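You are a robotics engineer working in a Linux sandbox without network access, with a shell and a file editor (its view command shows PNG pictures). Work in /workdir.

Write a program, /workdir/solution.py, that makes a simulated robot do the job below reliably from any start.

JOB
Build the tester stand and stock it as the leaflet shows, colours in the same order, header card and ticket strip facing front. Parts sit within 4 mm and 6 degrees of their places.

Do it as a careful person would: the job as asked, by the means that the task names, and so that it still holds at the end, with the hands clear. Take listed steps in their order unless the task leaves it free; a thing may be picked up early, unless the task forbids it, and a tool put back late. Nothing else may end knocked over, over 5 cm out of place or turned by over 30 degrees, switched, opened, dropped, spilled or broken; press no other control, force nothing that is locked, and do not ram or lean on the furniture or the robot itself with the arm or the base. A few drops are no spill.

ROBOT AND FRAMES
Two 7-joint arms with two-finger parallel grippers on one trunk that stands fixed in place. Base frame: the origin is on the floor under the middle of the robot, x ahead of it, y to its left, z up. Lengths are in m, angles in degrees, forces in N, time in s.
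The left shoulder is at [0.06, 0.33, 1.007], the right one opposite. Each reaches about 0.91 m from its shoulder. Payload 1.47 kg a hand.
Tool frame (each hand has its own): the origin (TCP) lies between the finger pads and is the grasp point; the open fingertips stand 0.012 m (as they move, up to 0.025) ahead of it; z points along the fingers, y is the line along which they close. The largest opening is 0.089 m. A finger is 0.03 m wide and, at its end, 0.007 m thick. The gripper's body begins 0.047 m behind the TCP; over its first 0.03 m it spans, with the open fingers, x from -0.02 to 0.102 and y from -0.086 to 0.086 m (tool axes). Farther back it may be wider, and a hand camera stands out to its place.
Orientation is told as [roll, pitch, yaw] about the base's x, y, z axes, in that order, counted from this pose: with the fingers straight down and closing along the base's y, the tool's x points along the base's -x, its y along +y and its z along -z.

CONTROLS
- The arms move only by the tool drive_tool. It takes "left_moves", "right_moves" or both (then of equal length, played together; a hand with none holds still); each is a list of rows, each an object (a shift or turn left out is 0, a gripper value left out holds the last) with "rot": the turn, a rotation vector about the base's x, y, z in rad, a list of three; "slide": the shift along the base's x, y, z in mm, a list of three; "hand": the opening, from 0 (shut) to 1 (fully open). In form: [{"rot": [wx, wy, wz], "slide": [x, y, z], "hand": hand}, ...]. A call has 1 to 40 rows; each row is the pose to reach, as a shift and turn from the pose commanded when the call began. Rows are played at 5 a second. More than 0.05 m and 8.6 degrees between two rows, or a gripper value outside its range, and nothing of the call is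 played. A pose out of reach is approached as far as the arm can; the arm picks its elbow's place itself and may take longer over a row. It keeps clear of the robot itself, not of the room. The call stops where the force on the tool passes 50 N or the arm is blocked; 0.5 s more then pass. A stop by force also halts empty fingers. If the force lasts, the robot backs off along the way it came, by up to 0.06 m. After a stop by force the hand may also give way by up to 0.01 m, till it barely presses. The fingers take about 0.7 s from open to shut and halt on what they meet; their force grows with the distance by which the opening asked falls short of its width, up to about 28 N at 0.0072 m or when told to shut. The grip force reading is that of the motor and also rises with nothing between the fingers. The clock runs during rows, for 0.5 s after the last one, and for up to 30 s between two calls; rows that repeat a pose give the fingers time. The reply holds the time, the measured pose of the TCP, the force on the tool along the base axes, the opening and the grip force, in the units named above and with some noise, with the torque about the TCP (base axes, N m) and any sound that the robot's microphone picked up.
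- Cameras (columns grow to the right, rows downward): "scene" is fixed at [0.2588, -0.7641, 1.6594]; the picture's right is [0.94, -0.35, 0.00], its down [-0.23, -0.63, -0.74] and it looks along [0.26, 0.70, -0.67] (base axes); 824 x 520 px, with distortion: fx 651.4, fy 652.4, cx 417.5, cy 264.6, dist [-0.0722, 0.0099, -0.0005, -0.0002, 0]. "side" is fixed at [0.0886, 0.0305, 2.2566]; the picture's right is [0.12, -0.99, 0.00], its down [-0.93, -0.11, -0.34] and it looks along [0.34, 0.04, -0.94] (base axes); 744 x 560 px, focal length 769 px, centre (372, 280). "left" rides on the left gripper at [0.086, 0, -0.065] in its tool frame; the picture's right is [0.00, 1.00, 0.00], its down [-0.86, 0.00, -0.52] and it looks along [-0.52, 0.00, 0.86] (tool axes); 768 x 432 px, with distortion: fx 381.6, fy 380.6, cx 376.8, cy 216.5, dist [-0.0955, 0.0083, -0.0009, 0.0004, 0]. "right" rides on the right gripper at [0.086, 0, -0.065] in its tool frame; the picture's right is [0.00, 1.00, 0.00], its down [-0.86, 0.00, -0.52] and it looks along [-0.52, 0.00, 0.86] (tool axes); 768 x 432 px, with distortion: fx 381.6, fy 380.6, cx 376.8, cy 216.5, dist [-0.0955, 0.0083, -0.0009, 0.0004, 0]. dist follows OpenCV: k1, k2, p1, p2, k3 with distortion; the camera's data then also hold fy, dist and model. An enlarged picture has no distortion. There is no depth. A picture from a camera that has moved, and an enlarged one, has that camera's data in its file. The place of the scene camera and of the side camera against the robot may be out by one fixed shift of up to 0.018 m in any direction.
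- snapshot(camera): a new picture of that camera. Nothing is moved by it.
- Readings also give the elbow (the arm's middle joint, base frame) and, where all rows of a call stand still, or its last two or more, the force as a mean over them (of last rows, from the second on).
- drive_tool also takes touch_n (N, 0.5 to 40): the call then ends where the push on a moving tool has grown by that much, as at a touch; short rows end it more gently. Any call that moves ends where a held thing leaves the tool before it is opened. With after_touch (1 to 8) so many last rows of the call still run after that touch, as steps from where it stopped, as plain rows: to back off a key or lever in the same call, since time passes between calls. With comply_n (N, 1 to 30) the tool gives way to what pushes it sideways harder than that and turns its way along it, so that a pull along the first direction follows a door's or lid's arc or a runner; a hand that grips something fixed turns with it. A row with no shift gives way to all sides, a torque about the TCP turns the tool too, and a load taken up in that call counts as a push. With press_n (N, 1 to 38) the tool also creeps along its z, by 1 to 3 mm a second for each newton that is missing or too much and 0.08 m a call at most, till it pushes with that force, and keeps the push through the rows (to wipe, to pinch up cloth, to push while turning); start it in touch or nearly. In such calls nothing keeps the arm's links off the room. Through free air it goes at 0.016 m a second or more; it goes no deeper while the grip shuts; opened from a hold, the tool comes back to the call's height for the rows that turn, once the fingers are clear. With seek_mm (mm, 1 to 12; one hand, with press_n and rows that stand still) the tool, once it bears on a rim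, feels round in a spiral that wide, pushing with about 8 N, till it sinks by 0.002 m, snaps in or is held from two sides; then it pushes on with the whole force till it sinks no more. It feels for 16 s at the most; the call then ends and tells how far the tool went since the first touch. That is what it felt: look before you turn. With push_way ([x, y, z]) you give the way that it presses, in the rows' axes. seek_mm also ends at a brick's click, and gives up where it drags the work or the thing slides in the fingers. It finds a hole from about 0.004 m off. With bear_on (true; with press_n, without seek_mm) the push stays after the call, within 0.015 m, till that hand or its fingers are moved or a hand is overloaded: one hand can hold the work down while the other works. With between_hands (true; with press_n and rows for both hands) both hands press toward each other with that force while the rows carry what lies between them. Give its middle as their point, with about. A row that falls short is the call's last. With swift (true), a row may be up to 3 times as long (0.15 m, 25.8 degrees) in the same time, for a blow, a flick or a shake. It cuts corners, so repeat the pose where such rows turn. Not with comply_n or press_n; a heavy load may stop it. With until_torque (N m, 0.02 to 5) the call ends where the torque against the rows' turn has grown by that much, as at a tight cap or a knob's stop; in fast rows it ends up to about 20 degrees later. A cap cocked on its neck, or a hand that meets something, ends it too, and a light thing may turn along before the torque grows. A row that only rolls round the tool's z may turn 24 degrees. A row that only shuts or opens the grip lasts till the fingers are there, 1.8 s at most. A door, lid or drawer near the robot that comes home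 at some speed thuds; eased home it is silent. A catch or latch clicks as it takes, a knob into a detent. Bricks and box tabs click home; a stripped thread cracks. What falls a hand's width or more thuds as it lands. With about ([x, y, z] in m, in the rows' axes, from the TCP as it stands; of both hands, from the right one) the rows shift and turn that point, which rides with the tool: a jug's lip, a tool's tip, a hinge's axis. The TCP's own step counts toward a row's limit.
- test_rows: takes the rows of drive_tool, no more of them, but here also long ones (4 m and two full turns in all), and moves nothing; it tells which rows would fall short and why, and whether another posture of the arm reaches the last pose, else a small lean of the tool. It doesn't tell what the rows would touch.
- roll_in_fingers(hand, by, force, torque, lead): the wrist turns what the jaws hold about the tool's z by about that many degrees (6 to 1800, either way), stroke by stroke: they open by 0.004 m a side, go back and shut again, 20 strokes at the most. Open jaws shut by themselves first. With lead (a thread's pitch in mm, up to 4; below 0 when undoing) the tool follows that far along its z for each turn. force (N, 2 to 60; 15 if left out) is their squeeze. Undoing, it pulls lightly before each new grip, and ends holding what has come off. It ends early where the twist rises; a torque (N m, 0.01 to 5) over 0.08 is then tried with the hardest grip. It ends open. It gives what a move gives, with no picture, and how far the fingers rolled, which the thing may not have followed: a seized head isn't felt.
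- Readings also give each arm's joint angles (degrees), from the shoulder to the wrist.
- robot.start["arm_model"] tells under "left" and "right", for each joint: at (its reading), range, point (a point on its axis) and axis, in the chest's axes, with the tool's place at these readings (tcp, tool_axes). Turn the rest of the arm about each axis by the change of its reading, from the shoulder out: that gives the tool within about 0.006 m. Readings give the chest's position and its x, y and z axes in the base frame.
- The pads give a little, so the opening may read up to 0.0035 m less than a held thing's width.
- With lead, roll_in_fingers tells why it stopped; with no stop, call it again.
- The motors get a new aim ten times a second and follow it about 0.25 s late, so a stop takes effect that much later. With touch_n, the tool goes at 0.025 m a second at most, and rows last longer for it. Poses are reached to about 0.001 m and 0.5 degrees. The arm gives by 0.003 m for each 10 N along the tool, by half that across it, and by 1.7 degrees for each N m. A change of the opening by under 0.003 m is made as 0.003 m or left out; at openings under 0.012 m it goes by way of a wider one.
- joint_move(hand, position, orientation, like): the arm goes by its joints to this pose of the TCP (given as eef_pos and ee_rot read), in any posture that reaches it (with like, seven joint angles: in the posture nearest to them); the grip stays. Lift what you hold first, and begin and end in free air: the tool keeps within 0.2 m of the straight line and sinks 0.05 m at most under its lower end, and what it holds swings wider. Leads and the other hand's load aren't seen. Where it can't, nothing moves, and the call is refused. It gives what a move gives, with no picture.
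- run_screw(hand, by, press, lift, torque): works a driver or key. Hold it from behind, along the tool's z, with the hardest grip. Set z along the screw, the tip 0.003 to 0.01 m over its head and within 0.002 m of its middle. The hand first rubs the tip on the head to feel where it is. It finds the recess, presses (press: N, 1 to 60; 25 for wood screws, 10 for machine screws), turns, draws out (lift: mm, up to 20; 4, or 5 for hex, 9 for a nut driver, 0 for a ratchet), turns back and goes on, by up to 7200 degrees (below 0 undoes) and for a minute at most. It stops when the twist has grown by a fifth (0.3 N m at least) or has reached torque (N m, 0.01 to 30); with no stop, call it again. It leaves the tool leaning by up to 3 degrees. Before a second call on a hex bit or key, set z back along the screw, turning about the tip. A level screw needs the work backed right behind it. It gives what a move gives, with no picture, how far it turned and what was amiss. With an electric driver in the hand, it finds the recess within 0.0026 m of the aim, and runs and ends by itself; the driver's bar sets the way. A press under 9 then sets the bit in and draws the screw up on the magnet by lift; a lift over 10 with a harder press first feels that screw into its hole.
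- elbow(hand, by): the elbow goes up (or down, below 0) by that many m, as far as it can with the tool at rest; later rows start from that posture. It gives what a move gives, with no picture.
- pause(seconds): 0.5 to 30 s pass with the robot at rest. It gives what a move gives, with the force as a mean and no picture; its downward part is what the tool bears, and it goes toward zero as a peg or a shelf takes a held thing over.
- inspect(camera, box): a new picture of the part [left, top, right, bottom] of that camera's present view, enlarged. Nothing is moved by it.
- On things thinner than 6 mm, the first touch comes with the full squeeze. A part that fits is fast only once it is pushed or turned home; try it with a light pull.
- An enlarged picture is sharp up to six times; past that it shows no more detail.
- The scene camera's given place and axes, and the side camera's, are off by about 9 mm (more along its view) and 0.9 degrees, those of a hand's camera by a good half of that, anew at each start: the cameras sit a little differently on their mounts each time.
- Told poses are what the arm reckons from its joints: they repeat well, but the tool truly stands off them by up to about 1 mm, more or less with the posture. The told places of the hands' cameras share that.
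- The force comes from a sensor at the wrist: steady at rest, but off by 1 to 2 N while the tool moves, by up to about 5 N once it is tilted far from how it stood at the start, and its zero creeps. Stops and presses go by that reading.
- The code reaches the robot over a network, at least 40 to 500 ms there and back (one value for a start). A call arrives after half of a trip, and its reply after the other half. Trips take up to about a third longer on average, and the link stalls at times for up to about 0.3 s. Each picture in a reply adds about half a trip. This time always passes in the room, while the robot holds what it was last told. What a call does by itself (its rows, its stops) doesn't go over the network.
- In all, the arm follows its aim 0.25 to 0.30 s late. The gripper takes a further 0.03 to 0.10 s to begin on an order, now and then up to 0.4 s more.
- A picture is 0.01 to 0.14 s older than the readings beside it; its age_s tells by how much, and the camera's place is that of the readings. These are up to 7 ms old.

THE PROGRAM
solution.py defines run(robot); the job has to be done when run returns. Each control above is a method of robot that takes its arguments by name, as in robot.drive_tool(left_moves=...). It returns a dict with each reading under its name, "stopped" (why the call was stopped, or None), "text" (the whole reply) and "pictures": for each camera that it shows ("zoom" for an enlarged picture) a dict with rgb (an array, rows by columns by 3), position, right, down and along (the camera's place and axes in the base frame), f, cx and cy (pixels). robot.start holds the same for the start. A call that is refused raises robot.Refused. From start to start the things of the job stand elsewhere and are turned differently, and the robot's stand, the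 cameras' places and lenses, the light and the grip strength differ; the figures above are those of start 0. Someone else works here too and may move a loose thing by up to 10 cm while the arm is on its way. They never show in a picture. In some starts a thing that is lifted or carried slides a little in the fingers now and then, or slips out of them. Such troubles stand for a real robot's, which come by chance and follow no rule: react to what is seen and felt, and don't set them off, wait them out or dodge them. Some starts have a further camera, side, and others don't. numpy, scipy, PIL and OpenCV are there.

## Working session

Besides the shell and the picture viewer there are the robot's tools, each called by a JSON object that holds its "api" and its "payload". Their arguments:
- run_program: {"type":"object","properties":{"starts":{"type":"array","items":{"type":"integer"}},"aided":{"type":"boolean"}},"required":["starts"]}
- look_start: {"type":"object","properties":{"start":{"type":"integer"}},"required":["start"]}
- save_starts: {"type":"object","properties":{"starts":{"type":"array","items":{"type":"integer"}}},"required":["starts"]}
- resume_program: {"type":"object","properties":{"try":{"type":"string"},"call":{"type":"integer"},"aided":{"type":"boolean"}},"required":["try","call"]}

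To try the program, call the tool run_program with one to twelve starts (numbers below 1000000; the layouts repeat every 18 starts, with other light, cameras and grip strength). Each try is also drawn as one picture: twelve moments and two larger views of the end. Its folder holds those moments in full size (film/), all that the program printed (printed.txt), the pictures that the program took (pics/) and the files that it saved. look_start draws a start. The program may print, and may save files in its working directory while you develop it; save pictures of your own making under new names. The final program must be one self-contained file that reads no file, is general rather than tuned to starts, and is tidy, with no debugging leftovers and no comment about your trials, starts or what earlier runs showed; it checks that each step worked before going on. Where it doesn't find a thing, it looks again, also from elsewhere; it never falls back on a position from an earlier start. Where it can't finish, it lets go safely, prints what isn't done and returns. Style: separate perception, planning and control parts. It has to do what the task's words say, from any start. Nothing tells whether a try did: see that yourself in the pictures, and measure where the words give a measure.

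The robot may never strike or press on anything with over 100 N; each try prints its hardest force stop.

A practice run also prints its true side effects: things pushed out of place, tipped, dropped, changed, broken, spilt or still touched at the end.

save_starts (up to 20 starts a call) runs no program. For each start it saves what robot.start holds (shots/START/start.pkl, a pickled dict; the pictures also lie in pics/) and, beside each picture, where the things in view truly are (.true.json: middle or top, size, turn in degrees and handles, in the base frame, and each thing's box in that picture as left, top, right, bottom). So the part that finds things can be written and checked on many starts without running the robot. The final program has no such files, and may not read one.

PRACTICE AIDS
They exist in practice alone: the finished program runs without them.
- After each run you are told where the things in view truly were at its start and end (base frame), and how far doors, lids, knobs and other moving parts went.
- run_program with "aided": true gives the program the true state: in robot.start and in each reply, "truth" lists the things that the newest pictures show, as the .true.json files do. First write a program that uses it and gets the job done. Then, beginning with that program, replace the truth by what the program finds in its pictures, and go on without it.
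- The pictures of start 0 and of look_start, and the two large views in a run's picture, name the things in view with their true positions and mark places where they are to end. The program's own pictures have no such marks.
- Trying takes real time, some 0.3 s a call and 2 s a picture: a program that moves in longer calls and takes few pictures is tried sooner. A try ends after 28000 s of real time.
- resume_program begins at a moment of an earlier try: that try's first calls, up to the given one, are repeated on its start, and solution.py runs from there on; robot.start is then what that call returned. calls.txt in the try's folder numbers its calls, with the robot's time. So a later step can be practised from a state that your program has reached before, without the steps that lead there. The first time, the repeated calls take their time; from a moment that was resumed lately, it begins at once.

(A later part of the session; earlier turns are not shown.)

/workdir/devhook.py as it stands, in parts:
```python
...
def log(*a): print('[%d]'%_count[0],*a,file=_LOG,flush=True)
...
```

```bash
cd /workdir && cat src/55_moving* src/58_looking*; cat exp.py; cat devhook.py; cat mk.sh build.sh fl.sh
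```

```text
def overview(y, x=560):
    """High over the table, with the camera looking about straight down."""
    return tool_pose((x, y, 1080), 180, -40)


class Mover:
    """Moves the arms round everything that is known."""

    def __init__(self, rig, scene):
        self.rig, self.scene = rig, scene

    def travel(self, arm, goal, opening=None):
        load = [hand_at(max(arm.opening, opening or 0))]
        load += [arm.held.at(arm.in_hand)] if arm.held else []
        waypoints = route(arm, goal, load, self.scene.obstacles(arm.held) + [self.rig.other(arm).body()], self.scene.table)
        if waypoints is None:
            raise Trouble(f"there is no free way for the {arm.side} hand")
        if opening is not None and opening > arm.opening + 3 and len(waypoints) > 1:
            arm.move(waypoints.pop(0))
        arm.move(*waypoints, opening=opening)

    def park(self, arm, beyond=0.0):
        """Take the hand out to its own side, well beyond this y."""
        y = arm.sign * np.clip(arm.sign * beyond + 260, 380, 620)
        if arm.held:
            goal = tool_pose((450, y, 980), swing_and_yaw(arm.aim)[1])
            if distance(arm.aim, goal) > 5:
                self.travel(arm, goal if strain(arm.shoulder, goal) < 1 else tool_pose(goal[:3, 3], -90 * arm.sign))
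        elif distance(arm.aim, overview(y)) > 5:
            self.travel(arm, overview(y), FULL_OPENING)

    def make_room(self, arm, place):
        """Get the other hand out of the way if it is near this place or beyond it."""
        other = self.rig.other(arm)
        if other.sign * (other.aim[1, 3] - place[1]) < 200:
            self.park(other, place[1])

    def withdraw(self, arm):
        """Lift the hand gently out of whatever it is at."""
        if arm.held is None and 1 < arm.opening < 75 and arm.reading("gripper_force") > 5:
            arm.grip(arm.opening + 10)
        load = [hand_at(arm.opening)] + ([arm.held.at(arm.in_hand)] if arm.held else [])
        for _ in range(4):
            if clearance(load, arm.aim, self.scene.obstacles(arm.held), self.scene.table + 60) >= MARGIN:
                return
            arm.feel_to(within_reach(arm.shoulder, raised(arm.aim, 35), FULL_STRETCH), force=12)

    def get_clear(self):
        """Lift both hands and take them out to their sides. One may have to go before the other can."""
        for last in (False, True):
            for arm in sorted(self.rig.arms, key=lambda arm: -arm.sign * arm.aim[1, 3]):
                try:
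                    self.withdraw(arm)
                    self.park(arm)
                except Trouble:
                    if last:
                        raise
# ======================================================================================
# Looking about
# ======================================================================================

class Lookout:
    """Takes the cameras to where they are needed and keeps the scene up to date."""

    def __init__(self, rig, scene, mover):
        self.rig, self.scene, self.mover = rig, scene, mover
        self.survey_views, self.surveyed = {}, None

    def free_arm(self, place):
        return min((arm for arm in self.rig.arms if arm.held is None), key=lambda arm: -arm.sign * place[1])

    def survey(self):
        """Find the plinth and all parts, calibrate the cameras on them and read the leaflet."""
        scene, arms = self.scene, self.rig.arms
        scene.plinth.pose, scene.parts = None, []
        views = self.survey_views = {arm: [] for arm in arms}
        for arm in sorted(arms, key=lambda arm: -abs(arm.pose[1, 3])):
            arm.move(overview(380 * arm.sign), opening=FULL_OPENING)
            views[arm].append(arm.look())
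        for arm in arms:
            arm.move(overview(130 * arm.sign))
            views[arm].append(arm.look())
            arm.white = white_of(np.concatenate([view.rgb for view in views[arm]]))
            for view in views[arm]:
                view.white = arm.white
            if scene.plinth.pose is None:
                self.find_plinth(arm, views[arm])
            for yaw in (-90 * arm.sign, 90 * arm.sign, 15 * arm.sign):
                arm.move(vantage(arm.shoulder, scene.plinth.middle(), yaw, 20, 330))
                views[arm].append(arm.look())
            arm.move(overview(380 * arm.sign))
        self.calibrate(level_known=False)
        self.surveyed = scene.plinth.pose
        scene.parts = parts_in_order(self.read_leaflet())
        seek_lost(scene, sum(views.values(), []))
        if scene.lost():
            self.search_table()
        if any(scene.named(name).pose is None for name in [*IN_PARTS_TRAY, "ticket strip"]):
            raise Trouble("the trays' parts were not all found")
        scene.note_trays()

    def find_plinth(self, arm, views):
        for pose in (overview(0), overview(130 * arm.sign, 420), overview(-130 * arm.sign), None):
            found, merit = Search(views).find(self.scene.plinth, UPRIGHT, TABLE_LEVELS, TABLE_AREA)
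            if merit > FOUND:
                self.scene.plinth.pose = found
                return
            if pose is not None:
                arm.move(pose)
                views.append(arm.look())
        raise Trouble("the plinth was not found")

    def calibrate(self, level_known):
        mounts = calibrate(self.scene, list(self.survey_views.values()), level_known)
        if mounts is None:
            raise Trouble("the cameras do not agree on the plinth")
        for arm, mount in zip(self.survey_views, mounts):
            arm.mount = mount

    def calibrate_at(self, level):
        """Calibrate again now that the table's height is known. The plinth may have been moved since the survey."""
        scene = self.scene
        now, scene.plinth.pose = scene.plinth.pose, self.surveyed
        scene.plinth.pose = shift(z=level - scene.table) @ scene.plinth.pose
        self.calibrate(level_known=True)
        scene.plinth.pose = flat(*now[:2, 3], level, yaw_of(now))

    def read_leaflet(self):
        arm, plinth = self.rig.right, self.scene.plinth.middle()
        for aside, lean in itertools.product((-150, -250, -50, 50), (45, 55)):
            target = (TABLE_AREA[1, 0] - 30, plinth[1] + aside, self.scene.table + LEAFLET_DOT_HEIGHT)
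            arm.move(vantage(arm.shoulder, np.array(target), -20, lean, 350))
            colours = self.scene.note_leaflet(arm.look())
            if colours:
                self.mover.park(arm)
                return colours
        raise Trouble("the leaflet could not be read")

    def look_round(self, place, away=330):
        """Views of a place from three sides."""
        arm, views = self.free_arm(place), []
        self.mover.make_room(arm, place - (0, 100 * arm.sign, 0))
        poses = vantages(self.scene, arm, np.asarray(place, float), 25, away)
        for share in (0.1, 0.5, 0.9) if poses else ():
            self.mover.travel(arm, poses[int(share * len(poses))], FULL_OPENING)
            views.append(arm.look())
        return views

    def search_table(self):
        """Look over the whole table for what is lost, and then closely at what turns up."""
        views, lost = [], self.scene.lost()
        for side, places in ((1, (420, 250, 80)), (-1, (-420, -250, -80))):
            arm = self.free_arm((0, side))
            self.mover.make_room(arm, (0, places[-1] if arm.sign == side else places[0]))
            for x, y in [(600, y) for y in places] + [(410, y) for y in places[::-1]]:
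                if strain(arm.shoulder, overview(y, x)) < np.inf:
                    self.mover.travel(arm, overview(y, x), FULL_OPENING)
                    views.append(arm.look())
        seek_lost(self.scene, views, fallen=True)
        for part in lost:
            if part.pose is not None:
                self.revise(part.middle())

    def revise(self, place):
        """Look round a place, and find anew whatever is not where it was thought to be."""
        scene, views = self.scene, self.look_round(place)
        held = [arm.held for arm in self.rig.arms]
        if views and np.linalg.norm(scene.plinth.middle() - place) < 200:
            seek_stand(scene, views)
        for part in scene.loose():
            if views and part not in held and Search(views, scene.obstacles(part)).coverage(part) > 0.8:
                if not confirm(scene, part, views, SURE):
                    part.pose = None
        if views:
            seek_lost(scene, views, np.clip(place[:2] + [[-230], [230]], *TABLE_AREA), fallen=True)

    def find_again(self, body):
        """Look for a thing near where it was last, then closely where it turns up, else everywhere."""
        place = None if body.pose is None else body.middle()
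        if place is not None:
            if body not in self.scene.stand():
                body.pose = None
            place[2] = self.scene.table + 30
            self.revise(place)
            if body.pose is not None and np.linalg.norm((body.middle() - place)[:2]) > 70:
                self.revise(body.middle())
        if self.scene.lost():
            self.search_table()

    def read_print(self, part):
        """Turn a plate's pose so that the printed face is its front, with the print the right way up.
        Returns whether the print itself was seen."""
        scene, middle = self.scene, part.middle()
        arm = self.free_arm(middle)
        holder = self.rig.other(arm)
        if holder.held is not part:
            self.mover.make_room(arm, middle)
        others = scene.obstacles(part) + [holder.body()]
        points = carry(part.pose, part.shape.skin[part.shape.colour][:, 0])

        def merit(pose):
            eye = carry(pose, CAMERA_PLACE)
            facing = -unit(eye - middle) @ part.pose[:3, 1]
            return (facing if holder.held is part else abs(facing)) * unhidden(eye, points, others).mean()

        poses = [pose for pose in vantages(scene, arm, middle, 45, 290) if hand_at(FULL_OPENING).at(pose).gap_to(others, 40) >= 40]
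        for pose in sorted(poses, key=merit, reverse=True)[:3]:
            self.mover.travel(arm, pose, FULL_OPENING)
            view = arm.aim_at(part.corners(), 25)
            if not confirm(scene, part, [view]):
                raise Trouble(f"the {part.name} is not where it was")
            front, ink, height = ink_on(part, view, scene.obstacles(part))
            if not PLAIN < ink < PRINTED:
                _, about_z, _, about_y = half_turns(part.shape, True)
                part.pose = part.pose if front == (ink >= PRINTED) else part.pose @ about_z
                part.pose = part.pose @ about_y if ink >= PRINTED and height < 0.46 else part.pose
                return ink >= PRINTED
        raise Trouble(f"the print on the {part.name} could not be made out")

    def views_on(self, arm, part):
        """What the cameras of both hands see of a part and its place."""
        points = np.vstack([part.corners(), carry(self.scene.place_of(part), part.shape.corners)])
        return [arm.look(), self.rig.other(arm).aim_at(points, 45)]

    def gauge(self, arm, part, thorough=False):
        """Measure the part in the hand against the stand."""
        scene, views, pads = self.scene, self.views_on(arm, part), arm.pose @ shift(z=PAD_MIDDLE)
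        part.pose = arm.pose @ squared_up(arm.in_hand, arm.hold, PAD_MIDDLE)
        if thorough:
            seek_in_hand(scene, part, views, pads)
        shares = refit_stand(scene, views, (8, 5, 3, 1.5, 1) if thorough else (3, 1.5, 1), part, pads)
        arm.note_hold(part)
        on_stand = np.mean([shares[body.name] for body in scene.stand()[:6]])
        if not thorough and min(shares[part.name], on_stand) < 0.45:
            self.gauge(arm, part, thorough=True)
        elif on_stand < 0.3:
            raise Trouble("the stand is not where it was")

    def gauge_in_air(self, giver, part):
        """Measure a part that one hand holds out to the other."""
        views = [giver.look(), self.rig.other(giver).look()]
        seek_in_hand(self.scene, part, views, giver.pose @ shift(z=PAD_MIDDLE))
        giver.note_hold(part)

    def check_seat(self, arm, part):
        """Measure a part that was let go on the stand."""
        scene, views = self.scene, self.views_on(arm, part)
        refit_stand(scene, views, (4, 2, 1))
        if not settled(scene, part, views, STILL_THERE if part.shape.barrels else SURE):
            raise Trouble(f"the {part.name} is not seen in its place")

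    def faults(self):
        """Look over the stand; returns the parts on it that are not seen in their places."""
        scene = self.scene
        views = self.look_round(carry(scene.plinth.pose, (0, -10, 60)))
        if not views or not seek_stand(scene, views):
            raise Trouble("the stand could not be looked over")
        shown = [part for part in scene.built if Search(views, scene.obstacles(part)).coverage(part) > 0.5]
        return [part for part in shown if not (settled(scene, part, views, FOUND) and scene.is_home(part))]



# experiment: let chosen parts fall once, to practise the rescue
_PLAN={'plates':(['riser','right side','left side','ticket strip','header card'],['left side','ticket strip','header card']),
       'round':(['riser','right side','left side','low shelf','high shelf','purple bottle','yellow bottle','green bottle','blue balm','red balm','yellow balm'],['purple bottle','yellow bottle','green bottle','blue balm','red balm','yellow balm'])}
_MODE='MODE'
def _build(self):
    scene=self.scene; seed=int(abs(self.rig.readings['left_eef_pos'][0]*1e4+self.rig.readings['right_eef_pos'][1]*1e5))+SEED
    rng=np.random.default_rng(seed); todo,drops=_PLAN[_MODE if _MODE in _PLAN else list(_PLAN)[seed%2]]; drops=list(drops)
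    pick=self.pick
    def dropping(part):
        arm=pick(part)
        if part.name in drops:
            drops.remove(part.name)
            toward=unit((scene.plinth.middle()-part.middle())*(1,1,0)+rng.normal(0,120,3)*(1,1,0))
            up=rng.uniform(5,50); way=toward*rng.uniform(25,70)
            arm.move(within_reach(arm.shoulder,shift(z=up)@arm.aim))
            poses=[shift(*way*s/3)@arm.aim for s in (1,2,3,4,4)]
            rows=[arm._row(p,None if k<1 else arm.opening+25) for k,p in enumerate(poses)]
            arm.note_hold(None); self.rig.call('drive_tool',**{arm.side+'_moves':rows}); arm.aim=arm.pose
            log('DROPPED',part.name,'up %.0f'%up)
            raise Trouble('dropped on purpose')
        return arm
    self.pick=dropping
    if not self.persist(self.lookout.survey) or not self.persist(self.bring_plinth, scene.plinth): return ['all']
    for name in todo:
        part=scene.named(name)
        if not self.persist(lambda:self.install(part),part):
            log('GAVE UP',name)
            if self.rig.holder(): self.persist(lambda:self.set_down(self.rig.holder()))
            if 'side' in name: todo[:]=[n for n in todo if n!='header card']
        if name=='riser': self.persist(self.draw_tray)
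    self.mover.get_clear()
    return [n for n in todo if scene.named(n) not in scene.built]
Job.build=_build
# appended to development builds only
import pickle as _pk, os as _os, time as _tm, traceback as _tb
_LOG=open('log.txt','w'); _RAW=open('raw.txt','w'); _META=open('meta.pkl','wb')
def log(*a): print('[%d]'%_count[0],*a,file=_LOG,flush=True)
np.set_printoptions(precision=2,suppress=True,linewidth=170)
def keep(name,obj): _pk.dump(obj,open(name+'.pkl','wb'))
_call=Rig.call; _count=[0]; _job=[None]; _truth={}; _npic=[0]
def _state():
    j=_job[0]
    if j is None: return None
    s=j.scene
    return dict(poses={b.name:b.pose for b in [s.plinth]+s.parts},built=[p.name for p in s.built],fixtures={n:b.pose for n,b in s.fixtures.items()},
                held={a.side:a.held and a.held.name for a in j.rig.arms},in_hand={a.side:a.in_hand for a in j.rig.arms},white={a.side:a.white for a in j.rig.arms},
                mount={a.side:a.mount for a in j.rig.arms},aim={a.side:a.aim for a in j.rig.arms})
def _logged(self,control,**kw):
    before=_state()
    r=_call(self,control,**kw); _count[0]+=1
    if control not in('snapshot','inspect'):
        print('#',_count[0],control,{k:(len(v),v[-1]) if k.endswith('moves') else v for k,v in kw.items()},file=_RAW); print(r['text'].split('truth')[0][:1500],file=_RAW,flush=True)
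        extra=[l for l in r['text'].split('truth')[0].split('\n') if l and not l.startswith(('t:','left_','right_','chest','left joints','right joints','stopped in row')) or l.startswith('stopped in row') and 'as much as was asked' not in l]
        if extra: log('   >>',' | '.join(extra)[:260])
    T=r.get('truth') or []
    if isinstance(T,dict): T=T.get('things',[])
    rec=dict(n=_count[0],control=control,state=before,readings={k:v for k,v in self.readings.items() if k not in('pictures','text','arm_model','truth')},truth=T)
    if r.get('pictures'):
        _truth['now']=T; rec['k']=_npic[0]; _npic[0]+=1; rec['side']=kw['camera']
        rec['picture']={k:v for k,v in next(iter(r['pictures'].values())).items() if k!='rgb'}
    _pk.dump(rec,_META); _META.flush()
    return r
Rig.call=_logged
_init=Job.__init__
def _init2(self,robot): _init(self,robot); _job[0]=self
Job.__init__=_init2
_TN={'plinth':'plinth','riser':'riser','left side':'stand side','right side':'stand side','low shelf':'small-hole','high shelf':'large-hole','ticket strip':'strip','header card':'header'}
def vs_truth(b):
    key=_TN.get(b.name) or b.name.replace(' bottle',' tester').replace(' balm',' lip')
    c=[t for t in _truth.get('now',[]) if key in t['name']]
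    if not c or b.pose is None: return ''
    t=min(c,key=lambda t:np.linalg.norm(1000*np.array(t['centre'])-b.middle()))
    return 'T[%.1f %.1f %.1f] t%s'%(*(b.middle()-1000*np.array(t['centre'])),t['tilt'])
def wrap_method(cls,name,before=None,after=None):
    f=getattr(cls,name)
    def g(self,*a,**k):
        if before: before(self,*a,**k)
        r=f(self,*a,**k)
        if after: after(self,r,*a,**k)
        return r
    setattr(cls,name,g)
def six(p): return '[%.1f %.1f %.1f|%.1f %.1f %.1f]'%(*p[:3,3],*np.degrees(Rotation.from_matrix(p[:3,:3]).as_rotvec()))
_last={}
def _gauged(L,r,arm,part,*a,**k):
    s=L.scene; ih=''; share=_last['sh'][part.name]
    if arm.held: ih='dh '+six(inverse(_last['ih'])@arm.in_hand)
    log('  gauge'+'*'*bool(k.get('thorough')),part.name,'off',six(inverse(s.place_of(part))@part.pose),'share %.2f/%.2f'%(share,_last['sh']['plinth']),ih,'ds %.1f'%distance(_last['pl'],s.plinth.pose),vs_truth(part),'w%.1f'%arm.opening)
def _pre(L,arm,*a,**k): _last['ih']=arm.in_hand; _last['pl']=L.scene.plinth.pose
wrap_method(Lookout,'gauge',_pre,_gauged)
wrap_method(Job,'pick',lambda j,p,*a,**k:log('PICK',p.name,None if p.pose is None else p.pose[:3,3].round(1),'t',j.rig.readings['t']))
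wrap_method(Job,'seat',lambda j,a,p,*r,**k:log('SEAT',p.name,a.side,'w%.1f'%a.opening,'hand',six(a.in_hand)))
wrap_method(Job,'recover',lambda j,s,n:log('RECOVER',s and s.name,n))
wrap_method(Job,'set_down',lambda j,a:log('SETDOWN',a.held.name))
wrap_method(Lookout,'revise',lambda L,p:log('  revise',np.round(p)))
wrap_method(Lookout,'search_table',lambda L:log('  search_table',[p.name for p in L.scene.lost()]))
wrap_method(Lookout,'calibrate',None,lambda j,r,*a,**k:log('calibrated',[six(a.mount) for a in j.rig.arms],'table %.2f'%j.scene.table))
wrap_method(Lookout,'survey',None,lambda j,r:log('survey',[(p.name,None) for p in j.scene.parts if p.pose is None]))
wrap_method(Arm,'feel_to',None,lambda a,r,g,*x,**k:r and log('  touch',a.side,'short by',(a.pose[:3,3]-g[:3,3]).round(2),a.reading('wrist_force')))
wrap_method(Job,'line_up',None,lambda j,r,a,p:log('  lined',six(inverse(j.scene.place_of(p))@p.pose)))
wrap_method(Search,'polish',None,lambda s,r,*a,**k:_last.__setitem__('merit',r[1]))
wrap_method(Search,'find',None,lambda s,r,p,st,lv,*a,**k:_last.setdefault('finds',[]).append('%.2f'%r[1]))
def wrap_function(name,after,before=None):
    f=globals()[name]
    def g(*a,**k):
        b=before(*a,**k) if before else None
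        r=f(*a,**k); after(r,b,*a,**k); return r
    globals()[name]=g
wrap_function('confirm',lambda r,old,s,p,v,*a,**k:(len(v)==1 or not r) and log('  confirm',p.name,r,'m%.2f'%_last['merit'],six(inverse(old)@p.pose),vs_truth(p)),lambda s,p,*a,**k:p.pose)
wrap_function('seek',lambda r,b,s,p,se,ar,fallen:(fallen or p.pose is None) and log('  seek',p.name,_last['finds'],None if p.pose is None else '%s tilt %.0f yaw %.0f'%(p.middle().round(),tilt_of(p.pose),yaw_of(p.pose)),vs_truth(p)),lambda *a:_last.__setitem__('finds',[]))
wrap_function('seek_stand',lambda r,old,s,v:log('  stand',r,six(inverse(old)@s.plinth.pose),vs_truth(s.plinth)),lambda s,v:s.plinth.pose)
wrap_function('refit_stand',lambda r,b,*a,**k:_last.__setitem__('sh',r))
wrap_function('settled',lambda r,b,s,p,v,l:log('  settled',p.name,r,'m%.2f'%_last['merit'],'off',six(inverse(s.plinth.pose@p.seat)@p.pose),'home',s.is_home(p),vs_truth(p)))
wrap_method(Job,'right_up',lambda j,p:log('RIGHT_UP'))
wrap_method(Job,'hand_over',lambda j,a:log('HAND_OVER',a.side,a.held.name,'w%.1f'%a.opening),lambda j,r,a:log('  handed','w%.1f'%r.opening,r.reading('wrist_force')))
wrap_method(Lookout,'gauge_in_air',_pre,lambda L,r,a,p:log('  in air dh',six(inverse(_last['ih'])@a.in_hand),vs_truth(p),'lean %.0f'%tilt_of(p.pose),a.reading('joint angles'),L.rig.other(a).reading('joint angles')))
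wrap_method(Job,'clasp',None,lambda j,r,a,p,g:lean_of(g.hold)>50 and log('  clasp','w%.1f'%a.opening,a.reading('wrist_force'),vs_truth(p)))
wrap_method(Lookout,'faults',lambda j:log('FAULTS?'),lambda j,r:log('faults',[p.name for p in r]))
wrap_function('ink_on',lambda r,b,p,*a:log('  ink',p.name,r))
_Tinit=Trouble.__init__
def _T2(self,*a): _Tinit(self,*a); log('!! TROUBLE',*a)
Trouble.__init__=_T2
_run=run
def run(robot):
    try: _run(robot); log('END t',_job[0].rig.readings['t'],'cpu %.0f'%_tm.process_time())
    except Exception: log('CRASH',_tb.format_exc())
#!/bin/bash
# mk.sh mode seed
sed "s/'MODE'/'$1'/; s/SEED/${2:-0}/" exp.py > /tmp/exp_now.py; ./build.sh /tmp/exp_now.py
#!/bin/bash
# build.sh            -> final solution.py ; build.sh exp.py -> development build with that file appended
cd /workdir
if [ -z "$1" ]; then cat src/*.py > solution.py; elif [ "$1" = dev ]; then cat src/*.py devhook.py > solution.py; else cat src/*.py devhook.py "$@" > solution.py; fi
python3 -c "import ast;ast.parse(open('solution.py').read())" && wc -l solution.py
#!/bin/bash
# fl.sh run start from-pattern [n]
sed -n "/$3/,\$p" runs/$(printf %03d $1)_start$2/log.txt | grep -v '^  File\|^    \|^ *~\|^ *\^\|Traceback\|lined\|  gauge \|  stand True\|  revise\|RECOVER' | head -${4:-40} | cut -c1-${5:-200}
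```

```bash
cd /workdir && cat src/30_vision* src/35_search* src/37_leaflet*; cat ed.py
```

```text
# ======================================================================================
# Perception: pictures, edges and the fitting of poses
# ======================================================================================

# In the plane of log(R/G) and log(B/G): hue and its width in degrees, faintest and clear chroma.
HUES = {
    "teal": (178, 22, 0.05, 0.16), "wood": (-60, 8, 0.2, 0.34), "gold": (-79, 7, 0.35, 0.55),
    "red": (-7, 14, 0.2, 0.45), "yellow": (-82, 7, 0.45, 0.8), "green": (-131, 14, 0.2, 0.45),
    "blue": (132, 16, 0.18, 0.38), "purple": (62, 16, 0.18, 0.38),
}
DEPTH_STEP = 3


class View:
    """A picture with its lens and the pose of its camera (axes: right, down, along)."""

    def __init__(self, picture, correction=np.eye(4), white=None):
        axes = np.stack([picture["right"], picture["down"], picture["along"]], 1)
        self.told = frame(Rotation.from_matrix(axes).as_matrix(), 1000 * np.asarray(picture["position"]))
        self.pose = self.told @ correction
        self.rgb = np.asarray(picture["rgb"])[..., :3].astype(np.float32)
        self.size = np.array(self.rgb.shape[1::-1])
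        self.focal = np.array([picture["f"], picture.get("fy") or picture["f"]])
        self.centre = np.array([picture["cx"], picture["cy"]]) - 0.5
        self.dist = np.zeros(5) if picture.get("dist") is None else np.asarray(picture["dist"], float)
        self.white = white_of(self.rgb) if white is None else white
        self.blockers = []
        self._masks, self._depths = {}, {}

    @property
    def eye(self):
        return self.pose[:3, 3]

    def project(self, points):
        """Pixels of base-frame points; far outside the picture for those out of the lens's field."""
        local = (np.asarray(points, float) - self.eye) @ self.pose[:3, :3]
        depth = np.maximum(local[..., 2], 1e-3)
        x, y = local[..., 0] / depth, local[..., 1] / depth
        k1, k2, p1, p2, k3 = self.dist
        r2 = np.minimum(x * x + y * y, 2.6)
        gain = 1 + r2 * (k1 + r2 * (k2 + r2 * k3))
        bent = np.stack([x * gain + 2 * p1 * x * y + p2 * (r2 + 2 * x * x),
                         y * gain + 2 * p2 * x * y + p1 * (r2 + 2 * y * y)], -1)
        return np.clip(bent * self.focal + self.centre, -9000, 9000)

    def rays(self, pixels):
        lens = np.array([[self.focal[0], 0, self.centre[0]], [0, self.focal[1], self.centre[1]], [0, 0, 1]])
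        ideal = cv2.undistortPoints(np.asarray(pixels, float).reshape(-1, 1, 2), lens, self.dist)[:, 0]
        return np.c_[ideal, np.ones(len(ideal))] @ self.pose[:3, :3].T

    def on_level(self, pixels, z):
        """Where the sight lines of these pixels meet the level z."""
        rays = self.rays(pixels)
        return self.eye + rays * ((z - self.eye[2]) / np.minimum(rays[:, 2:], -1e-3))

    def scale_at(self, points):
        """Pixels per mm at these points."""
        return self.focal[0] / np.linalg.norm(points - self.eye, axis=-1)

    def within(self, pixels, border=0):
        return ((pixels >= border) & (pixels <= self.size - 1 - border)).all(-1)

    def mask(self, colour):
        """How surely each pixel shows this colour (0 to 1)."""
        if not self._masks:
            level = np.log(cv2.GaussianBlur(self.rgb, (0, 0), 0.7) / self.white.astype(np.float32) + 0.02)
            red, blue = level[..., 0] - level[..., 1], level[..., 2] - level[..., 1]
            self._tones = np.degrees(np.arctan2(blue, red)), np.hypot(red, blue), np.exp(level.mean(2))
        if colour not in self._masks:
            hue, chroma, light = self._tones
            if colour == "white":
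                found = ramp(chroma, 0.10, 0.05) * ramp(light, 0.5, 0.8)
            else:
                middle, width, faint, clear = HUES[colour]
                found = ramp(np.abs(wrap(hue - middle)), 1.5 * width, width) * ramp(chroma, faint, clear)
                found *= ramp(light, 0.06, 0.11)
            self._masks[colour] = found.astype(np.float32)
        return self._masks[colour]

    @cached_property
    def _sights(self):
        pixels = np.stack(np.meshgrid(*(np.arange(0, n, DEPTH_STEP) + (DEPTH_STEP - 1) / 2 for n in self.size)), -1)
        return unit(self.rays(pixels)).reshape(*pixels.shape[:2], 3)

    def depth_of(self, body):
        """The distance to the body at every few pixels."""
        key = body.shape, body.pose.tobytes(), self.pose.tobytes()
        if self._depths.get(body.name, [None])[0] != key:
            margin = 2.0 if body in self.blockers else 0.5
            lengths = free_lengths(self.eye, self._sights.reshape(-1, 3), [body], margin)
            self._depths[body.name] = key, lengths.reshape(self._sights.shape[:2]).astype(np.float32)
        return self._depths[body.name][1]

    def depth_map(self, bodies, struck=()):
        """At each pixel, the distance to the nearest of the hands and these bodies; 0 on those struck out."""
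        coarse = np.min([self.depth_of(body) for body in self.blockers + list(bodies)], 0)
        for body in struck:
            coarse[np.isfinite(self.depth_of(body))] = 0
        return coarse.repeat(DEPTH_STEP, 0).repeat(DEPTH_STEP, 1)[:self.size[1], :self.size[0]]


def white_of(rgb):
    """The colour of white things in a picture that shows some."""
    pixels = rgb[::3, ::3].reshape(-1, 3)
    light = pixels.sum(1)
    return np.median(pixels[light >= np.percentile(light, 99.3)], 0)


def alike(colour, other):
    return colour == other or (colour in HUES and other in HUES and abs(wrap(HUES[colour][0] - HUES[other][0])) < 30)


def ramp(values, none, full):
    return np.clip((values - none) / (full - none), 0, 1)


def sample(image, pixels):
    """Bilinear values of an image at an array of pixels (rows x columns x 2)."""
    parts = [cv2.remap(image, part.astype(np.float32), None, cv2.INTER_LINEAR, borderMode=cv2.BORDER_REPLICATE)
             for part in np.array_split(pixels, len(pixels) // 30000 + 1)]
    return np.concatenate(parts)


def visible_edges(view, body, others):
    """The body's edge points that this view shows: (points, outward normals in the picture, cues)."""
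    eye = carry(inverse(body.pose), view.eye)
    point, tangent, face, wall, cue, rim = body.shape.edges_seen_from(eye).transpose(1, 0, 2)
    sight = unit(eye - point)
    facing, walling = (sight * face).sum(1), (sight * wall).sum(1)
    is_rim = rim[:, 0] > 0
    keep = np.where(is_rim, facing > 0.1, facing * walling < 0)
    rotation = body.pose[:3, :3]
    world = carry(body.pose, point)
    pixels = view.project(world)
    along = unit(view.project(world + 0.1 * tangent @ rotation.T) - pixels)
    normal = along[:, ::-1] * (1, -1)
    outward = np.where(is_rim[:, None], wall, face + wall)
    normal *= np.sign(((view.project(world + 0.1 * outward @ rotation.T) - pixels) * normal).sum(1))[:, None]
    wall_width = ((view.project(world - rim * face @ rotation.T) - pixels) * normal).sum(1)
    keep &= ~(is_rim & (walling > 0) & (wall_width > 0.6) & (wall_width < 2.5))
    keep &= view.within(pixels, 4) & (np.abs((sight * tangent).sum(1)) < 0.97)
    keep[keep] = unhidden(view.eye, world[keep], [body], -0.7)
    keep[keep] = unhidden(view.eye, world[keep], [other for other in others + view.blockers if other.name != body.name])
    return world[keep], normal[keep], cue[keep]


def find_edges(view, points, normals, cues, reach):
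    """How many pixels along its normal each edge point is seen from where it is expected
    (NaN where no edge with the right cue lies within reach, given in mm)."""
    scale = view.scale_at(points)[:, None]
    stride = np.maximum(1, scale / 2.5)
    reach = np.maximum(2, reach * scale / stride)
    steps = np.arange(-np.ceil(reach.max()) - 4, np.ceil(reach.max()) + 4.1, 0.5)
    normals = (normals * stride)[:, None]
    lines = view.project(points)[:, None] + steps[None, :, None] * normals
    across = normals[..., ::-1] * (1, -1)
    profiles = sum(sample(view.rgb, lines + side * across) for side in (-1, 0, 1)) / 3
    level = np.einsum("nsc,nc->ns", np.log(profiles + 8), cues)
    drop = -gaussian_filter1d(level, 2.2, axis=1, order=1) * 5.5
    peak = (drop >= np.roll(drop, 1, 1)) & (drop > np.roll(drop, -1, 1)) & (drop > 0.09) & (np.abs(steps) <= reach)
    merit = np.where(peak, np.sqrt(np.abs(drop)) / (1 + (steps / reach) ** 2), 0)
    best, rows = merit.argmax(1), np.arange(len(points))
    best = np.clip(best, 6, len(steps) - 7)

    # The cue picks the edge; its exact place is the steepest change of the plain colours.
    change = unit(profiles[rows, best + 3] - profiles[rows, best - 3])
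    slope = gaussian_filter1d(np.einsum("nsc,nc->ns", profiles, change), 1.6, axis=1, order=1)
    near = best[:, None] + np.arange(-3, 4)
    top = near[rows, slope[rows[:, None], near].argmax(1)]
    before, here, after = (slope[rows, top + k] for k in (-1, 0, 1))
    fraction = np.clip(0.5 * (before - after) / np.minimum(before - 2 * here + after, -1e-6), -1, 1)
    return np.where(merit.max(1) > 0, (steps[top] + 0.5 * fraction) * stride[:, 0], np.nan)


class Freedom:
    """Bodies or views that a fit may move together, and by about how much (mm and degrees,
    along and about the axes of the anchor; without one, of each thing's own pose)."""

    def __init__(self, things, slide=(0, 0, 0), rotate=(0, 0, 0), anchor=None):
        self.things, self.anchor = list(things), anchor
        self.spread = np.r_[np.broadcast_to(slide, 3), np.radians(np.broadcast_to(rotate, 3))]
        self.moved = np.zeros(6)

    def axes_of(self, thing):
        return thing.pose if self.anchor is None else self.anchor

    def columns(self, thing, points, gradient):
        axes = self.axes_of(thing)
        lever = np.cross(points - axes[:3, 3], gradient)
        return np.c_[gradient @ axes[:3, :3], lever @ axes[:3, :3]] * self.spread

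    def move(self, step):
        self.moved += step
        step = step * self.spread
        for thing in self.things:
            axes = self.axes_of(thing)
            thing.pose = twisted(thing.pose, axes[:3, :3] @ step[:3], axes[:3, :3] @ step[3:], axes[:3, 3])


class Match:
    """Edge points of a body, and the lines in a view on which they were seen."""

    def __init__(self, view, body, others, reach):
        self.view, self.body = view, body
        points, self.normals, cues = visible_edges(view, body, others)
        self.local, self.scale = carry(inverse(body.pose), points), view.scale_at(points)
        self.seen = self.place_of(points) + (find_edges(view, points, self.normals, cues, reach) if len(points) else 0)
        self.noise = np.hypot(0.5, 0.15 * self.scale)

    def place_of(self, points):
        return (self.view.project(points) * self.normals).sum(1)

    def errors(self):
        return np.nan_to_num(self.seen - self.place_of(carry(self.body.pose, self.local)), nan=1e3)

    def equations(self, freedoms, tolerance):
        """Weighted rows and errors for one step of a fit; errors beyond the tolerance (mm) count little."""
        points, errors = carry(self.body.pose, self.local), self.errors()
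        gradient = np.stack([self.place_of(points + 0.01 * axis) for axis in (X, Y, Z)], 1)
        gradient = 100 * (gradient - self.place_of(points)[:, None])
        rows = np.zeros((len(points), len(freedoms), 6))
        for k, freedom in enumerate(freedoms):
            for thing, sign in ((self.body, 1), (self.view, -1)):
                if thing in freedom.things:
                    rows[:, k] += freedom.columns(thing, points, sign * gradient)
        weight = 0.4 / self.noise / (1 + (errors / np.maximum(tolerance * self.scale, 1.2 * self.noise)) ** 2)
        return rows.reshape(len(points), 6 * len(freedoms)) * weight[:, None], errors * weight


def fit(views, bodies, freedoms, others=(), reaches=(5, 3, 1.5, 1)):
    """Move the free things till the bodies' edges lie on those in the pictures, searching within each
    of the reaches (mm) in turn. Returns for each body's name the share of its visible edge points that match."""
    everything = list(bodies) + [other for other in others if other.name not in {body.name for body in bodies}]
    for reach in reaches:
        matches = [Match(view, body, everything, reach) for view, body in itertools.product(views, bodies)]
        matches = [match for match in matches if len(match.local)]
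        for tolerance in np.array([0.6, 0.3, 0.2]) * reach:
            matrix, pull = np.eye(6 * len(freedoms)), -np.concatenate([freedom.moved for freedom in freedoms])
            for match in matches:
                rows, errors = match.equations(freedoms, tolerance)
                matrix, pull = matrix + rows.T @ rows, pull + rows.T @ errors
            for freedom, step in zip(freedoms, np.linalg.solve(matrix, pull).reshape(-1, 6)):
                freedom.move(step)
    hits = {body.name: [np.zeros(12)] for body in bodies}
    for match in matches:
        hits[match.body.name].append(np.abs(match.errors()) < 2 * match.noise)
    return {name: np.concatenate(found).mean() for name, found in hits.items()}


# ======================================================================================
# Perception: finding parts by their colours
# ======================================================================================

UPRIGHT = (np.eye(4),)


class Search:
    """Looks for shapes in some views. Known bodies may hide them, and account for their own colours."""

    def __init__(self, views, known=()):
        self.views, self.known = list(views), list(known)
        self.random = np.random.default_rng(1)
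        self._maps = {}

    def explain(self, body):
        self.known.append(body)
        self._maps.clear()

    def _open_depth(self, view, colour):
        """At each pixel, up to what distance a new thing of this colour would show."""
        if (view, colour) not in self._maps:
            struck = [body for body in self.known if any(alike(colour, other) for other in body.shape.colours)]
            self._maps[view, colour] = view.depth_map(self.known, struck)
        return self._maps[view, colour]

    def _lookup(self, view, colour, poses, points):
        """At each of the points under each of the poses: whether it is in plain view, and has the colour."""
        points = points @ poses[:, :3, :3].transpose(0, 2, 1) + poses[:, None, :3, 3]
        pixels = view.project(points)
        spot = np.clip(np.rint(pixels).astype(int), 0, view.size - 1)
        column, row = spot[..., 0], spot[..., 1]
        in_front = np.linalg.norm(points - view.eye, axis=-1) < self._open_depth(view, colour)[row, column] + 6
        return in_front & view.within(pixels), view.mask(colour)[row, column]

    def assess(self, shape, poses, views=None):
        """For each of these poses: how well the shape's colours fill its outline and end there (up to 1),
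        and how many full views of it the pictures add up to."""
        total, coverage = 0.0, 0.0
        for view in views or self.views:
            eye = np.einsum("nji,nj->ni", poses[:, :3, :3], view.eye - poses[:, :3, 3])
            sight = unit(eye - shape.middle)
            hits, seen, area = 0.0, 1e-6, 1e-6
            for colour, skin in shape.skin.items():
                facing = np.maximum(sight @ skin[:, 1].T, 0)
                clear, found = self._lookup(view, colour, poses, skin[:, 0])
                hits, seen, area = hits + (facing * clear * found).sum(1), seen + (facing * clear).sum(1), area + facing.sum(1)
            clear, found = self._lookup(view, shape.colour, poses, shape.halo[:, 0])
            outline = clear * ((sight @ shape.halo[:, 1].T) * (sight @ shape.halo[:, 2].T) < 0)
            spill = (outline * found).sum(1) / (outline.sum(1) + 1)
            total, coverage = total + (hits / seen - 0.8 * spill) * seen / area, coverage + seen / area
        return total / (coverage + 0.25), coverage

    def likeness(self, shape, poses, views=None):
        return self.assess(shape, poses, views)[0]

    def coverage(self, body):
        return self.assess(body.shape, body.pose[None])[1][0]

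    def _guesses(self, view, shape, stances, levels, count):
        """Poses that put some point of the shape on some pixel of its colour."""
        rows, columns = np.nonzero((view.mask(shape.colour) > 0.6) & (self._open_depth(view, shape.colour) > 0))
        if len(rows) < 12:
            return np.zeros((0, 4, 4))
        pick = self.random.integers(len(rows), size=count)
        poses = np.array(stances)[self.random.integers(len(stances), size=count)]
        poses = turned(self.random.uniform(0, 360, (count, 1)) * Z) @ poses
        poses[:, 2, 3] += self.random.uniform(*levels, count) - lowest(shape, poses)
        skin = shape.skin[shape.colour][:, 0]
        points = np.einsum("nij,nj->ni", poses[:, :3, :3], skin[self.random.integers(len(skin), size=count)]) + poses[:, :3, 3]
        poses[:, :3, 3] += view.on_level(np.c_[columns[pick], rows[pick]], points[:, 2:]) - points
        return poses

    def _vary(self, shape, poses, spread, levels, wobble):
        """Random neighbours of these poses; a third of them are far along the shape's length."""
        count, length = len(poses), shape.sizes.max()
        steps = self.random.normal(0, spread, (count, 6)) * (4 + length / 30, 4 + length / 30, 2 + wobble / 4, wobble, wobble, 10)
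        steps[::3] *= 0.2
        steps[::3, :3] += self.random.normal(0, length / 6, (count, 1))[::3] * poses[::3, :3, shape.sizes.argmax()] * (1, 1, 0)
        varied = turned(steps[:, 3:]) @ poses
        varied[:, :3, 3] = middles(shape, poses) + steps[:, :3] - varied[:, :3, :3] @ shape.middle
        rest = lowest(shape, varied)
        varied[:, 2, 3] += np.clip(rest, *levels) - rest
        return varied

    def leaders(self, shape, poses, count, apart):
        """The likeliest few poses that lie some way apart."""
        poses = poses[np.argsort(-self.likeness(shape, poses))]
        long_axes, places = poses[:, :3, shape.sizes.argmax()], middles(shape, poses)
        chosen = [0]
        for k in range(1, len(poses)):
            if len(chosen) == count:
                break
            differs = np.linalg.norm(places[chosen] - places[k], axis=1) + 30 * np.linalg.norm(long_axes[chosen] - long_axes[k], axis=1)
            if differs.min() > apart:
                chosen.append(k)
        return poses[chosen]

    def candidates(self, shape, stances, levels, area, wobble):
        """A few likely poses. Stances are ways of resting, levels the lowest and highest surface that
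        the shape may rest on, area the least and greatest x, y of its middle, wobble (degrees) lets it tip."""
        leaders = []
        for view in self.views:
            poses = self._guesses(view, shape, stances, levels, 2000 + 40 * int(levels[1] - levels[0]))
            places = middles(shape, poses)[:, :2]
            poses = poses[((places > area[0]) & (places < area[1])).all(1)]
            leaders.append(poses[np.argsort(-self.likeness(shape, poses, [view]))[:50]])
        poses = np.concatenate(leaders)
        if not len(poses):
            return []
        rounds = (1.0, 50, 9), (0.7, 30, 12), (0.5, 16, 21), (0.3, 10, 30), (0.2, 6, 30), (0.1, 4, 30)
        for spread, keep, brood in sorted(rounds * (2 if wobble else 1), reverse=True):
            poses = self.leaders(shape, poses, keep, 14)
            poses = np.concatenate([poses, self._vary(shape, np.repeat(poses, brood, 0), spread, levels, wobble)])
        return list(self.leaders(shape, poses, 3, 14))

    def polish(self, part, poses, slide, rotate, reaches, enough=np.inf):
        """Fit the part's edges from each of these poses. Returns the best pose and its merit,
        which counts both colours and edges."""
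        best, best_merit = None, -np.inf
        for pose in poses:
            if best_merit < min(enough, self.likeness(part.shape, pose[None])[0] + 0.7):
                body = part.at(pose)
                freedom = Freedom([body], slide, rotate, anchor=shift(*body.middle()))
                share = fit(self.views, [body], [freedom], self.known, reaches)[body.name]
                merit = self.likeness(part.shape, body.pose[None])[0] + 0.5 * share
                if merit > best_merit:
                    best, best_merit = body.pose, merit
        return best, best_merit

    def find(self, part, stances, levels, area, wobble=0.0):
        """The part's likeliest pose and its merit."""
        poses = self.candidates(part.shape, stances, levels, area, wobble)
        flips = [np.eye(4)] if part.shape.barrels else half_turns(part.shape, stances is not UPRIGHT)
        tipping = 0.5 + wobble / 2
        return self.polish(part, [pose @ flip for pose in poses for flip in flips], (4, 4, 3), (tipping, tipping, 4), (7, 4, 2))


def turned(rotvecs):
    """Poses for an array of rotation vectors in degrees."""
    poses = np.tile(np.eye(4), (len(rotvecs), 1, 1))
    poses[:, :3, :3] = Rotation.from_rotvec(np.radians(rotvecs)).as_matrix()
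    return poses


def middles(shape, poses):
    return poses[:, :3, :3] @ shape.middle + poses[:, :3, 3]


def lowest(shape, poses):
    return poses[:, 2, 3] + (poses[:, 2, :3] @ shape.corners.T).min(1)


def half_turns(shape, any_way_up):
    """The turns about a shape's middle that leave its bounding box as it is."""
    axes = (0 * Z, Z, X, Y) if any_way_up else (0 * Z, Z)
    return [twisted(np.eye(4), 0, np.pi * axis, shape.middle) for axis in axes]


def colour_dots(view, known):
    """The small round patches of stock colours in a view: (colour, pixel, diameter)."""
    clear, dots = np.isinf(view.depth_map(known)), []
    for colour in COLOURS:
        _, _, stats, middles = cv2.connectedComponentsWithStats(np.uint8(view.mask(colour) * clear > 0.4))
        for (_, _, width, height, area), middle in zip(stats[1:], middles[1:]):
            if area > 10 and area > 0.6 * width * height and 0.5 < width / height < 2:
                dots.append((colour, middle, 2 * np.sqrt(area / np.pi)))
    return dots


def rows_of_dots(view, known):
    """The leaflet's plan shows the stock as five evenly spaced dots. Yields the colours of each
    such row from left to right, with their pixels."""
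    dots = colour_dots(view, known)
    for first, last in itertools.combinations(dots, 2):
        spacing = np.linalg.norm(last[1] - first[1]) / 4
        expected = np.linspace(first[1], last[1], 5)
        row = [min(dots, key=lambda dot: np.linalg.norm(dot[1] - place)) for place in expected]
        pixels = np.array([dot[1] for dot in row])
        if (len({dot[0] for dot in row}) == 5 and np.abs(pixels - expected).max() < 0.25 * spacing
                and all(0.33 < dot[2] / spacing < 0.75 for dot in row)):
            rays = unit(view.rays(pixels))
            step = 1 if np.cross(rays[0], rays[-1])[2] < 0 else -1
            yield [dot[0] for dot in row[::step]], pixels[::step]


def sub(f,a,b):
    f='/workdir/src/'+f if '/' not in f else f
    s=open(f).read(); assert s.count(a)==1,(f,a,s.count(a)); open(f,'w').write(s.replace(a,b))
def cut(f,a,b,new):
    """replace from the start of a up to the start of b (None: the end)"""
    f='/workdir/src/'+f if '/' not in f else f
    s=open(f).read(); assert s.count(a)==1,(f,a,s.count(a)); i=s.index(a); j=len(s) if b is None else s.index(b,i+1)
    open(f,'w').write(s[:i]+new+s[j:])
```

```bash
cd /workdir && sed -n '/SEAT riser/,/PICK right/p' runs/022_start3/log.txt | cut -c1-190 | head -70
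```

```text
[52] SEAT riser left w34.0 hand [-2.3 0.0 40.6|-0.0 -179.8 0.0]
[55]   gauge* riser off [-2.8 0.1 26.3|0.2 0.2 0.2] share 0.95/0.94 dh [-1.5 0.9 -3.9|0.2 0.2 -0.0] ds 1.0 T[1.1 -0.1 0.8] t0 w34.0
[59]   gauge riser off [0.5 -0.2 9.0|0.1 0.2 0.2] share 0.95/0.93 dh [-0.1 -0.8 -0.4|-0.1 0.0 0.0] ds 0.4 T[0.4 -0.4 1.4] t0 w34.0
[60]   lined [-0.0 -0.1 7.2|0.1 0.2 0.2]
[61]   touch left short by [ 0.32 -0.73  2.26] [-0.5, 0.0, 1.1]
[64]   gauge riser off [1.7 0.7 10.1|0.1 -2.2 0.1] share 0.91/0.93 dh [0.8 -0.0 0.4|0.0 -2.0 -0.0] ds 0.2 T[0.4 -0.8 0.5] t2 w34.0
[66]   lined [0.4 0.4 7.3|0.1 0.0 0.0]
[67]   touch left short by [ 0.94 -0.67  5.76] [-0.6, 0.0, 0.1]
[70]   gauge* riser off [0.5 0.7 9.3|0.1 -0.0 0.1] share 0.95/0.92 dh [-0.1 0.5 0.2|0.1 -0.0 0.1] ds 0.2 T[0.5 -0.2 0.8] t0 w34.0
[72]   lined [0.0 -0.1 7.4|0.2 -0.0 0.1]
[73]   touch left short by [-0.81 -0.22  2.84] [-0.7, -0.1, 1.3]
[76]   gauge riser off [1.2 -0.7 9.4|0.1 -2.3 0.2] share 0.93/0.94 dh [1.1 -0.5 0.2|-0.1 -1.7 -0.0] ds 0.4 T[0.9 -0.5 0.8] t2 w34.0
[80]   lined [0.1 0.2 7.3|-0.1 0.0 -0.1]
[81]   touch left short by [ 0.59 -0.6   5.87] [-0.8, -0.4, 0.6]
[84]   gauge* riser off [0.4 -0.1 9.2|0.2 -0.2 -0.1] share 0.91/0.94 dh [-0.1 0.3 -0.1|0.1 -0.1 0.0] ds 0.4 T[0.7 0.0 0.7] t0 w34.0
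[86]   lined [0.3 -0.2 7.7|0.1 -0.2 -0.1]
[87]   touch left short by [ 0.18 -0.01  2.82] [-0.4, -0.7, 0.3]
[90]   gauge riser off [0.9 0.7 10.1|0.1 -2.2 -0.1] share 0.89/0.94 dh [0.6 -0.3 0.3|-0.1 -1.6 -0.0] ds 0.3 T[0.3 -0.2 1.5] t2 w34.0
[92]   lined [0.4 0.1 7.1|-0.2 -0.3 -0.1]
[93]   touch left short by [ 0.19 -0.1   2.89] [-0.6, -0.1, 0.5]
[93] !! TROUBLE the riser did not go in
[93] RECOVER riser 1
[97]   revise [401.  39. 771.]
[103]   stand True [-1.1 0.9 -0.0|0.0 0.0 0.1] T[1.6 0.5 0.9] t0
[103] SEAT riser left w34.0 hand [-2.9 0.1 43.9|0.0 175.0 -0.2]
[108]   gauge* riser off [-0.2 1.3 30.9|-0.0 -1.9 -0.0] share 0.92/0.92 dh [0.7 0.2 0.2|0.1 -1.5 0.1] ds 1.5 T[0.1 -0.4 1.3] t2 w34.0
[112]   gauge riser off [-0.1 0.4 9.3|-0.3 -0.1 -0.0] share 0.91/0.91 dh [-0.1 -0.2 -0.1|-0.1 0.1 -0.0] ds 0.2 T[0.2 -0.8 0.7] t0 w34.0
[113]   lined [-0.0 0.4 7.7|0.1 -0.2 0.0]
[114]   touch left short by [ 0.56 -0.3   5.89] [-0.3, -0.4, 0.5]
[117]   gauge riser off [0.1 0.6 9.2|0.2 -0.2 -0.1] share 0.94/0.91 dh [0.1 0.1 0.1|0.1 0.1 0.0] ds 0.2 T[0.2 -1.2 0.7] t0 w34.0
[121]   lined [0.5 0.1 7.0|-0.3 -0.1 -0.0]
[122]   touch left short by [-0.22  0.04  2.82] [-0.6, -0.2, 1.3]
[125]   gauge* riser off [1.1 0.7 9.6|0.1 -2.3 0.0] share 0.90/0.90 dh [0.5 0.1 -0.0|0.1 -1.8 0.0] ds 0.0 T[0.3 -0.5 1.0] t2 w34.0
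[128]   lined [-0.0 0.0 7.3|0.0 -0.1 0.2]
[129]   touch left short by [-0.17 -0.12  2.64] [-0.3, -0.4, 1.1]
[132]   gauge riser off [1.0 0.5 10.2|-0.0 -2.2 0.3] share 0.89/0.90 dh [0.7 -0.2 0.2|-0.1 -1.7 -0.0] ds 0.2 T[0.4 -0.4 0.6] t2 w34.0
[137]   lined [0.2 -0.1 6.9|-0.1 -0.0 0.1]
[138]   touch left short by [ 0.46 -0.42  5.78] [-0.4, -0.3, 0.2]
[141]   gauge* riser off [0.5 0.5 9.4|-0.0 -0.0 0.1] share 0.91/0.93 dh [0.1 0.6 0.1|0.1 0.0 -0.0] ds 0.3 T[0.6 -0.4 0.8] t0 w34.0
[144]   lined [-0.1 0.3 6.9|-0.0 -0.0 0.1]
[149]   settled riser True m1.32 off [0.3 0.7 0.0|0.7 -0.2 0.1] home True T[1.3 -1.1 1.4] t0
[156] PICK right side [715.5 281.7 746.1] t 255.2
```

```bash
cd /workdir && ls runs | wc -l && cat > tries.py <<'E'
import sys,glob,re,collections
st=collections.defaultdict(list)
for r in sys.argv[1:]:
    for f in sorted(glob.glob('runs/%03d_start*/log.txt'%int(r))):
        cur=None;n=0
        for l in open(f):
            m=re.match(r'\[\d+\] SEAT (.*?) (left|right) w',l)
            if m:
                if cur!=m.group(1): n=0
                cur=m.group(1)
            if ' lined ' in l: n+=1
            if ' settled ' in l and cur:
                k=cur.split()[-1] if cur.split()[-1] in('bottle','balm') else cur
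                st[k].append((n,f.split('/')[1])); cur=None
for k,v in st.items():
    print(k,collections.Counter(n for n,_ in v).most_common(),[x for x in v if x[0]>2])
E
python3 tries.py 14 15 16 17 18 19 20 21 22
```

```text
64
riser [(1, 9), (2, 2), (4, 1), (3, 1), (11, 1)] [(4, '021_start2'), (3, '021_start9'), (11, '022_start3')]
right side [(1, 14)] []
left side [(1, 14)] []
low shelf [(1, 12)] []
high shelf [(1, 12)] []
bottle [(1, 51)] []
balm [(1, 48)] []
ticket strip [(1, 7), (2, 1)] []
header card [(1, 8), (2, 1)] []
```

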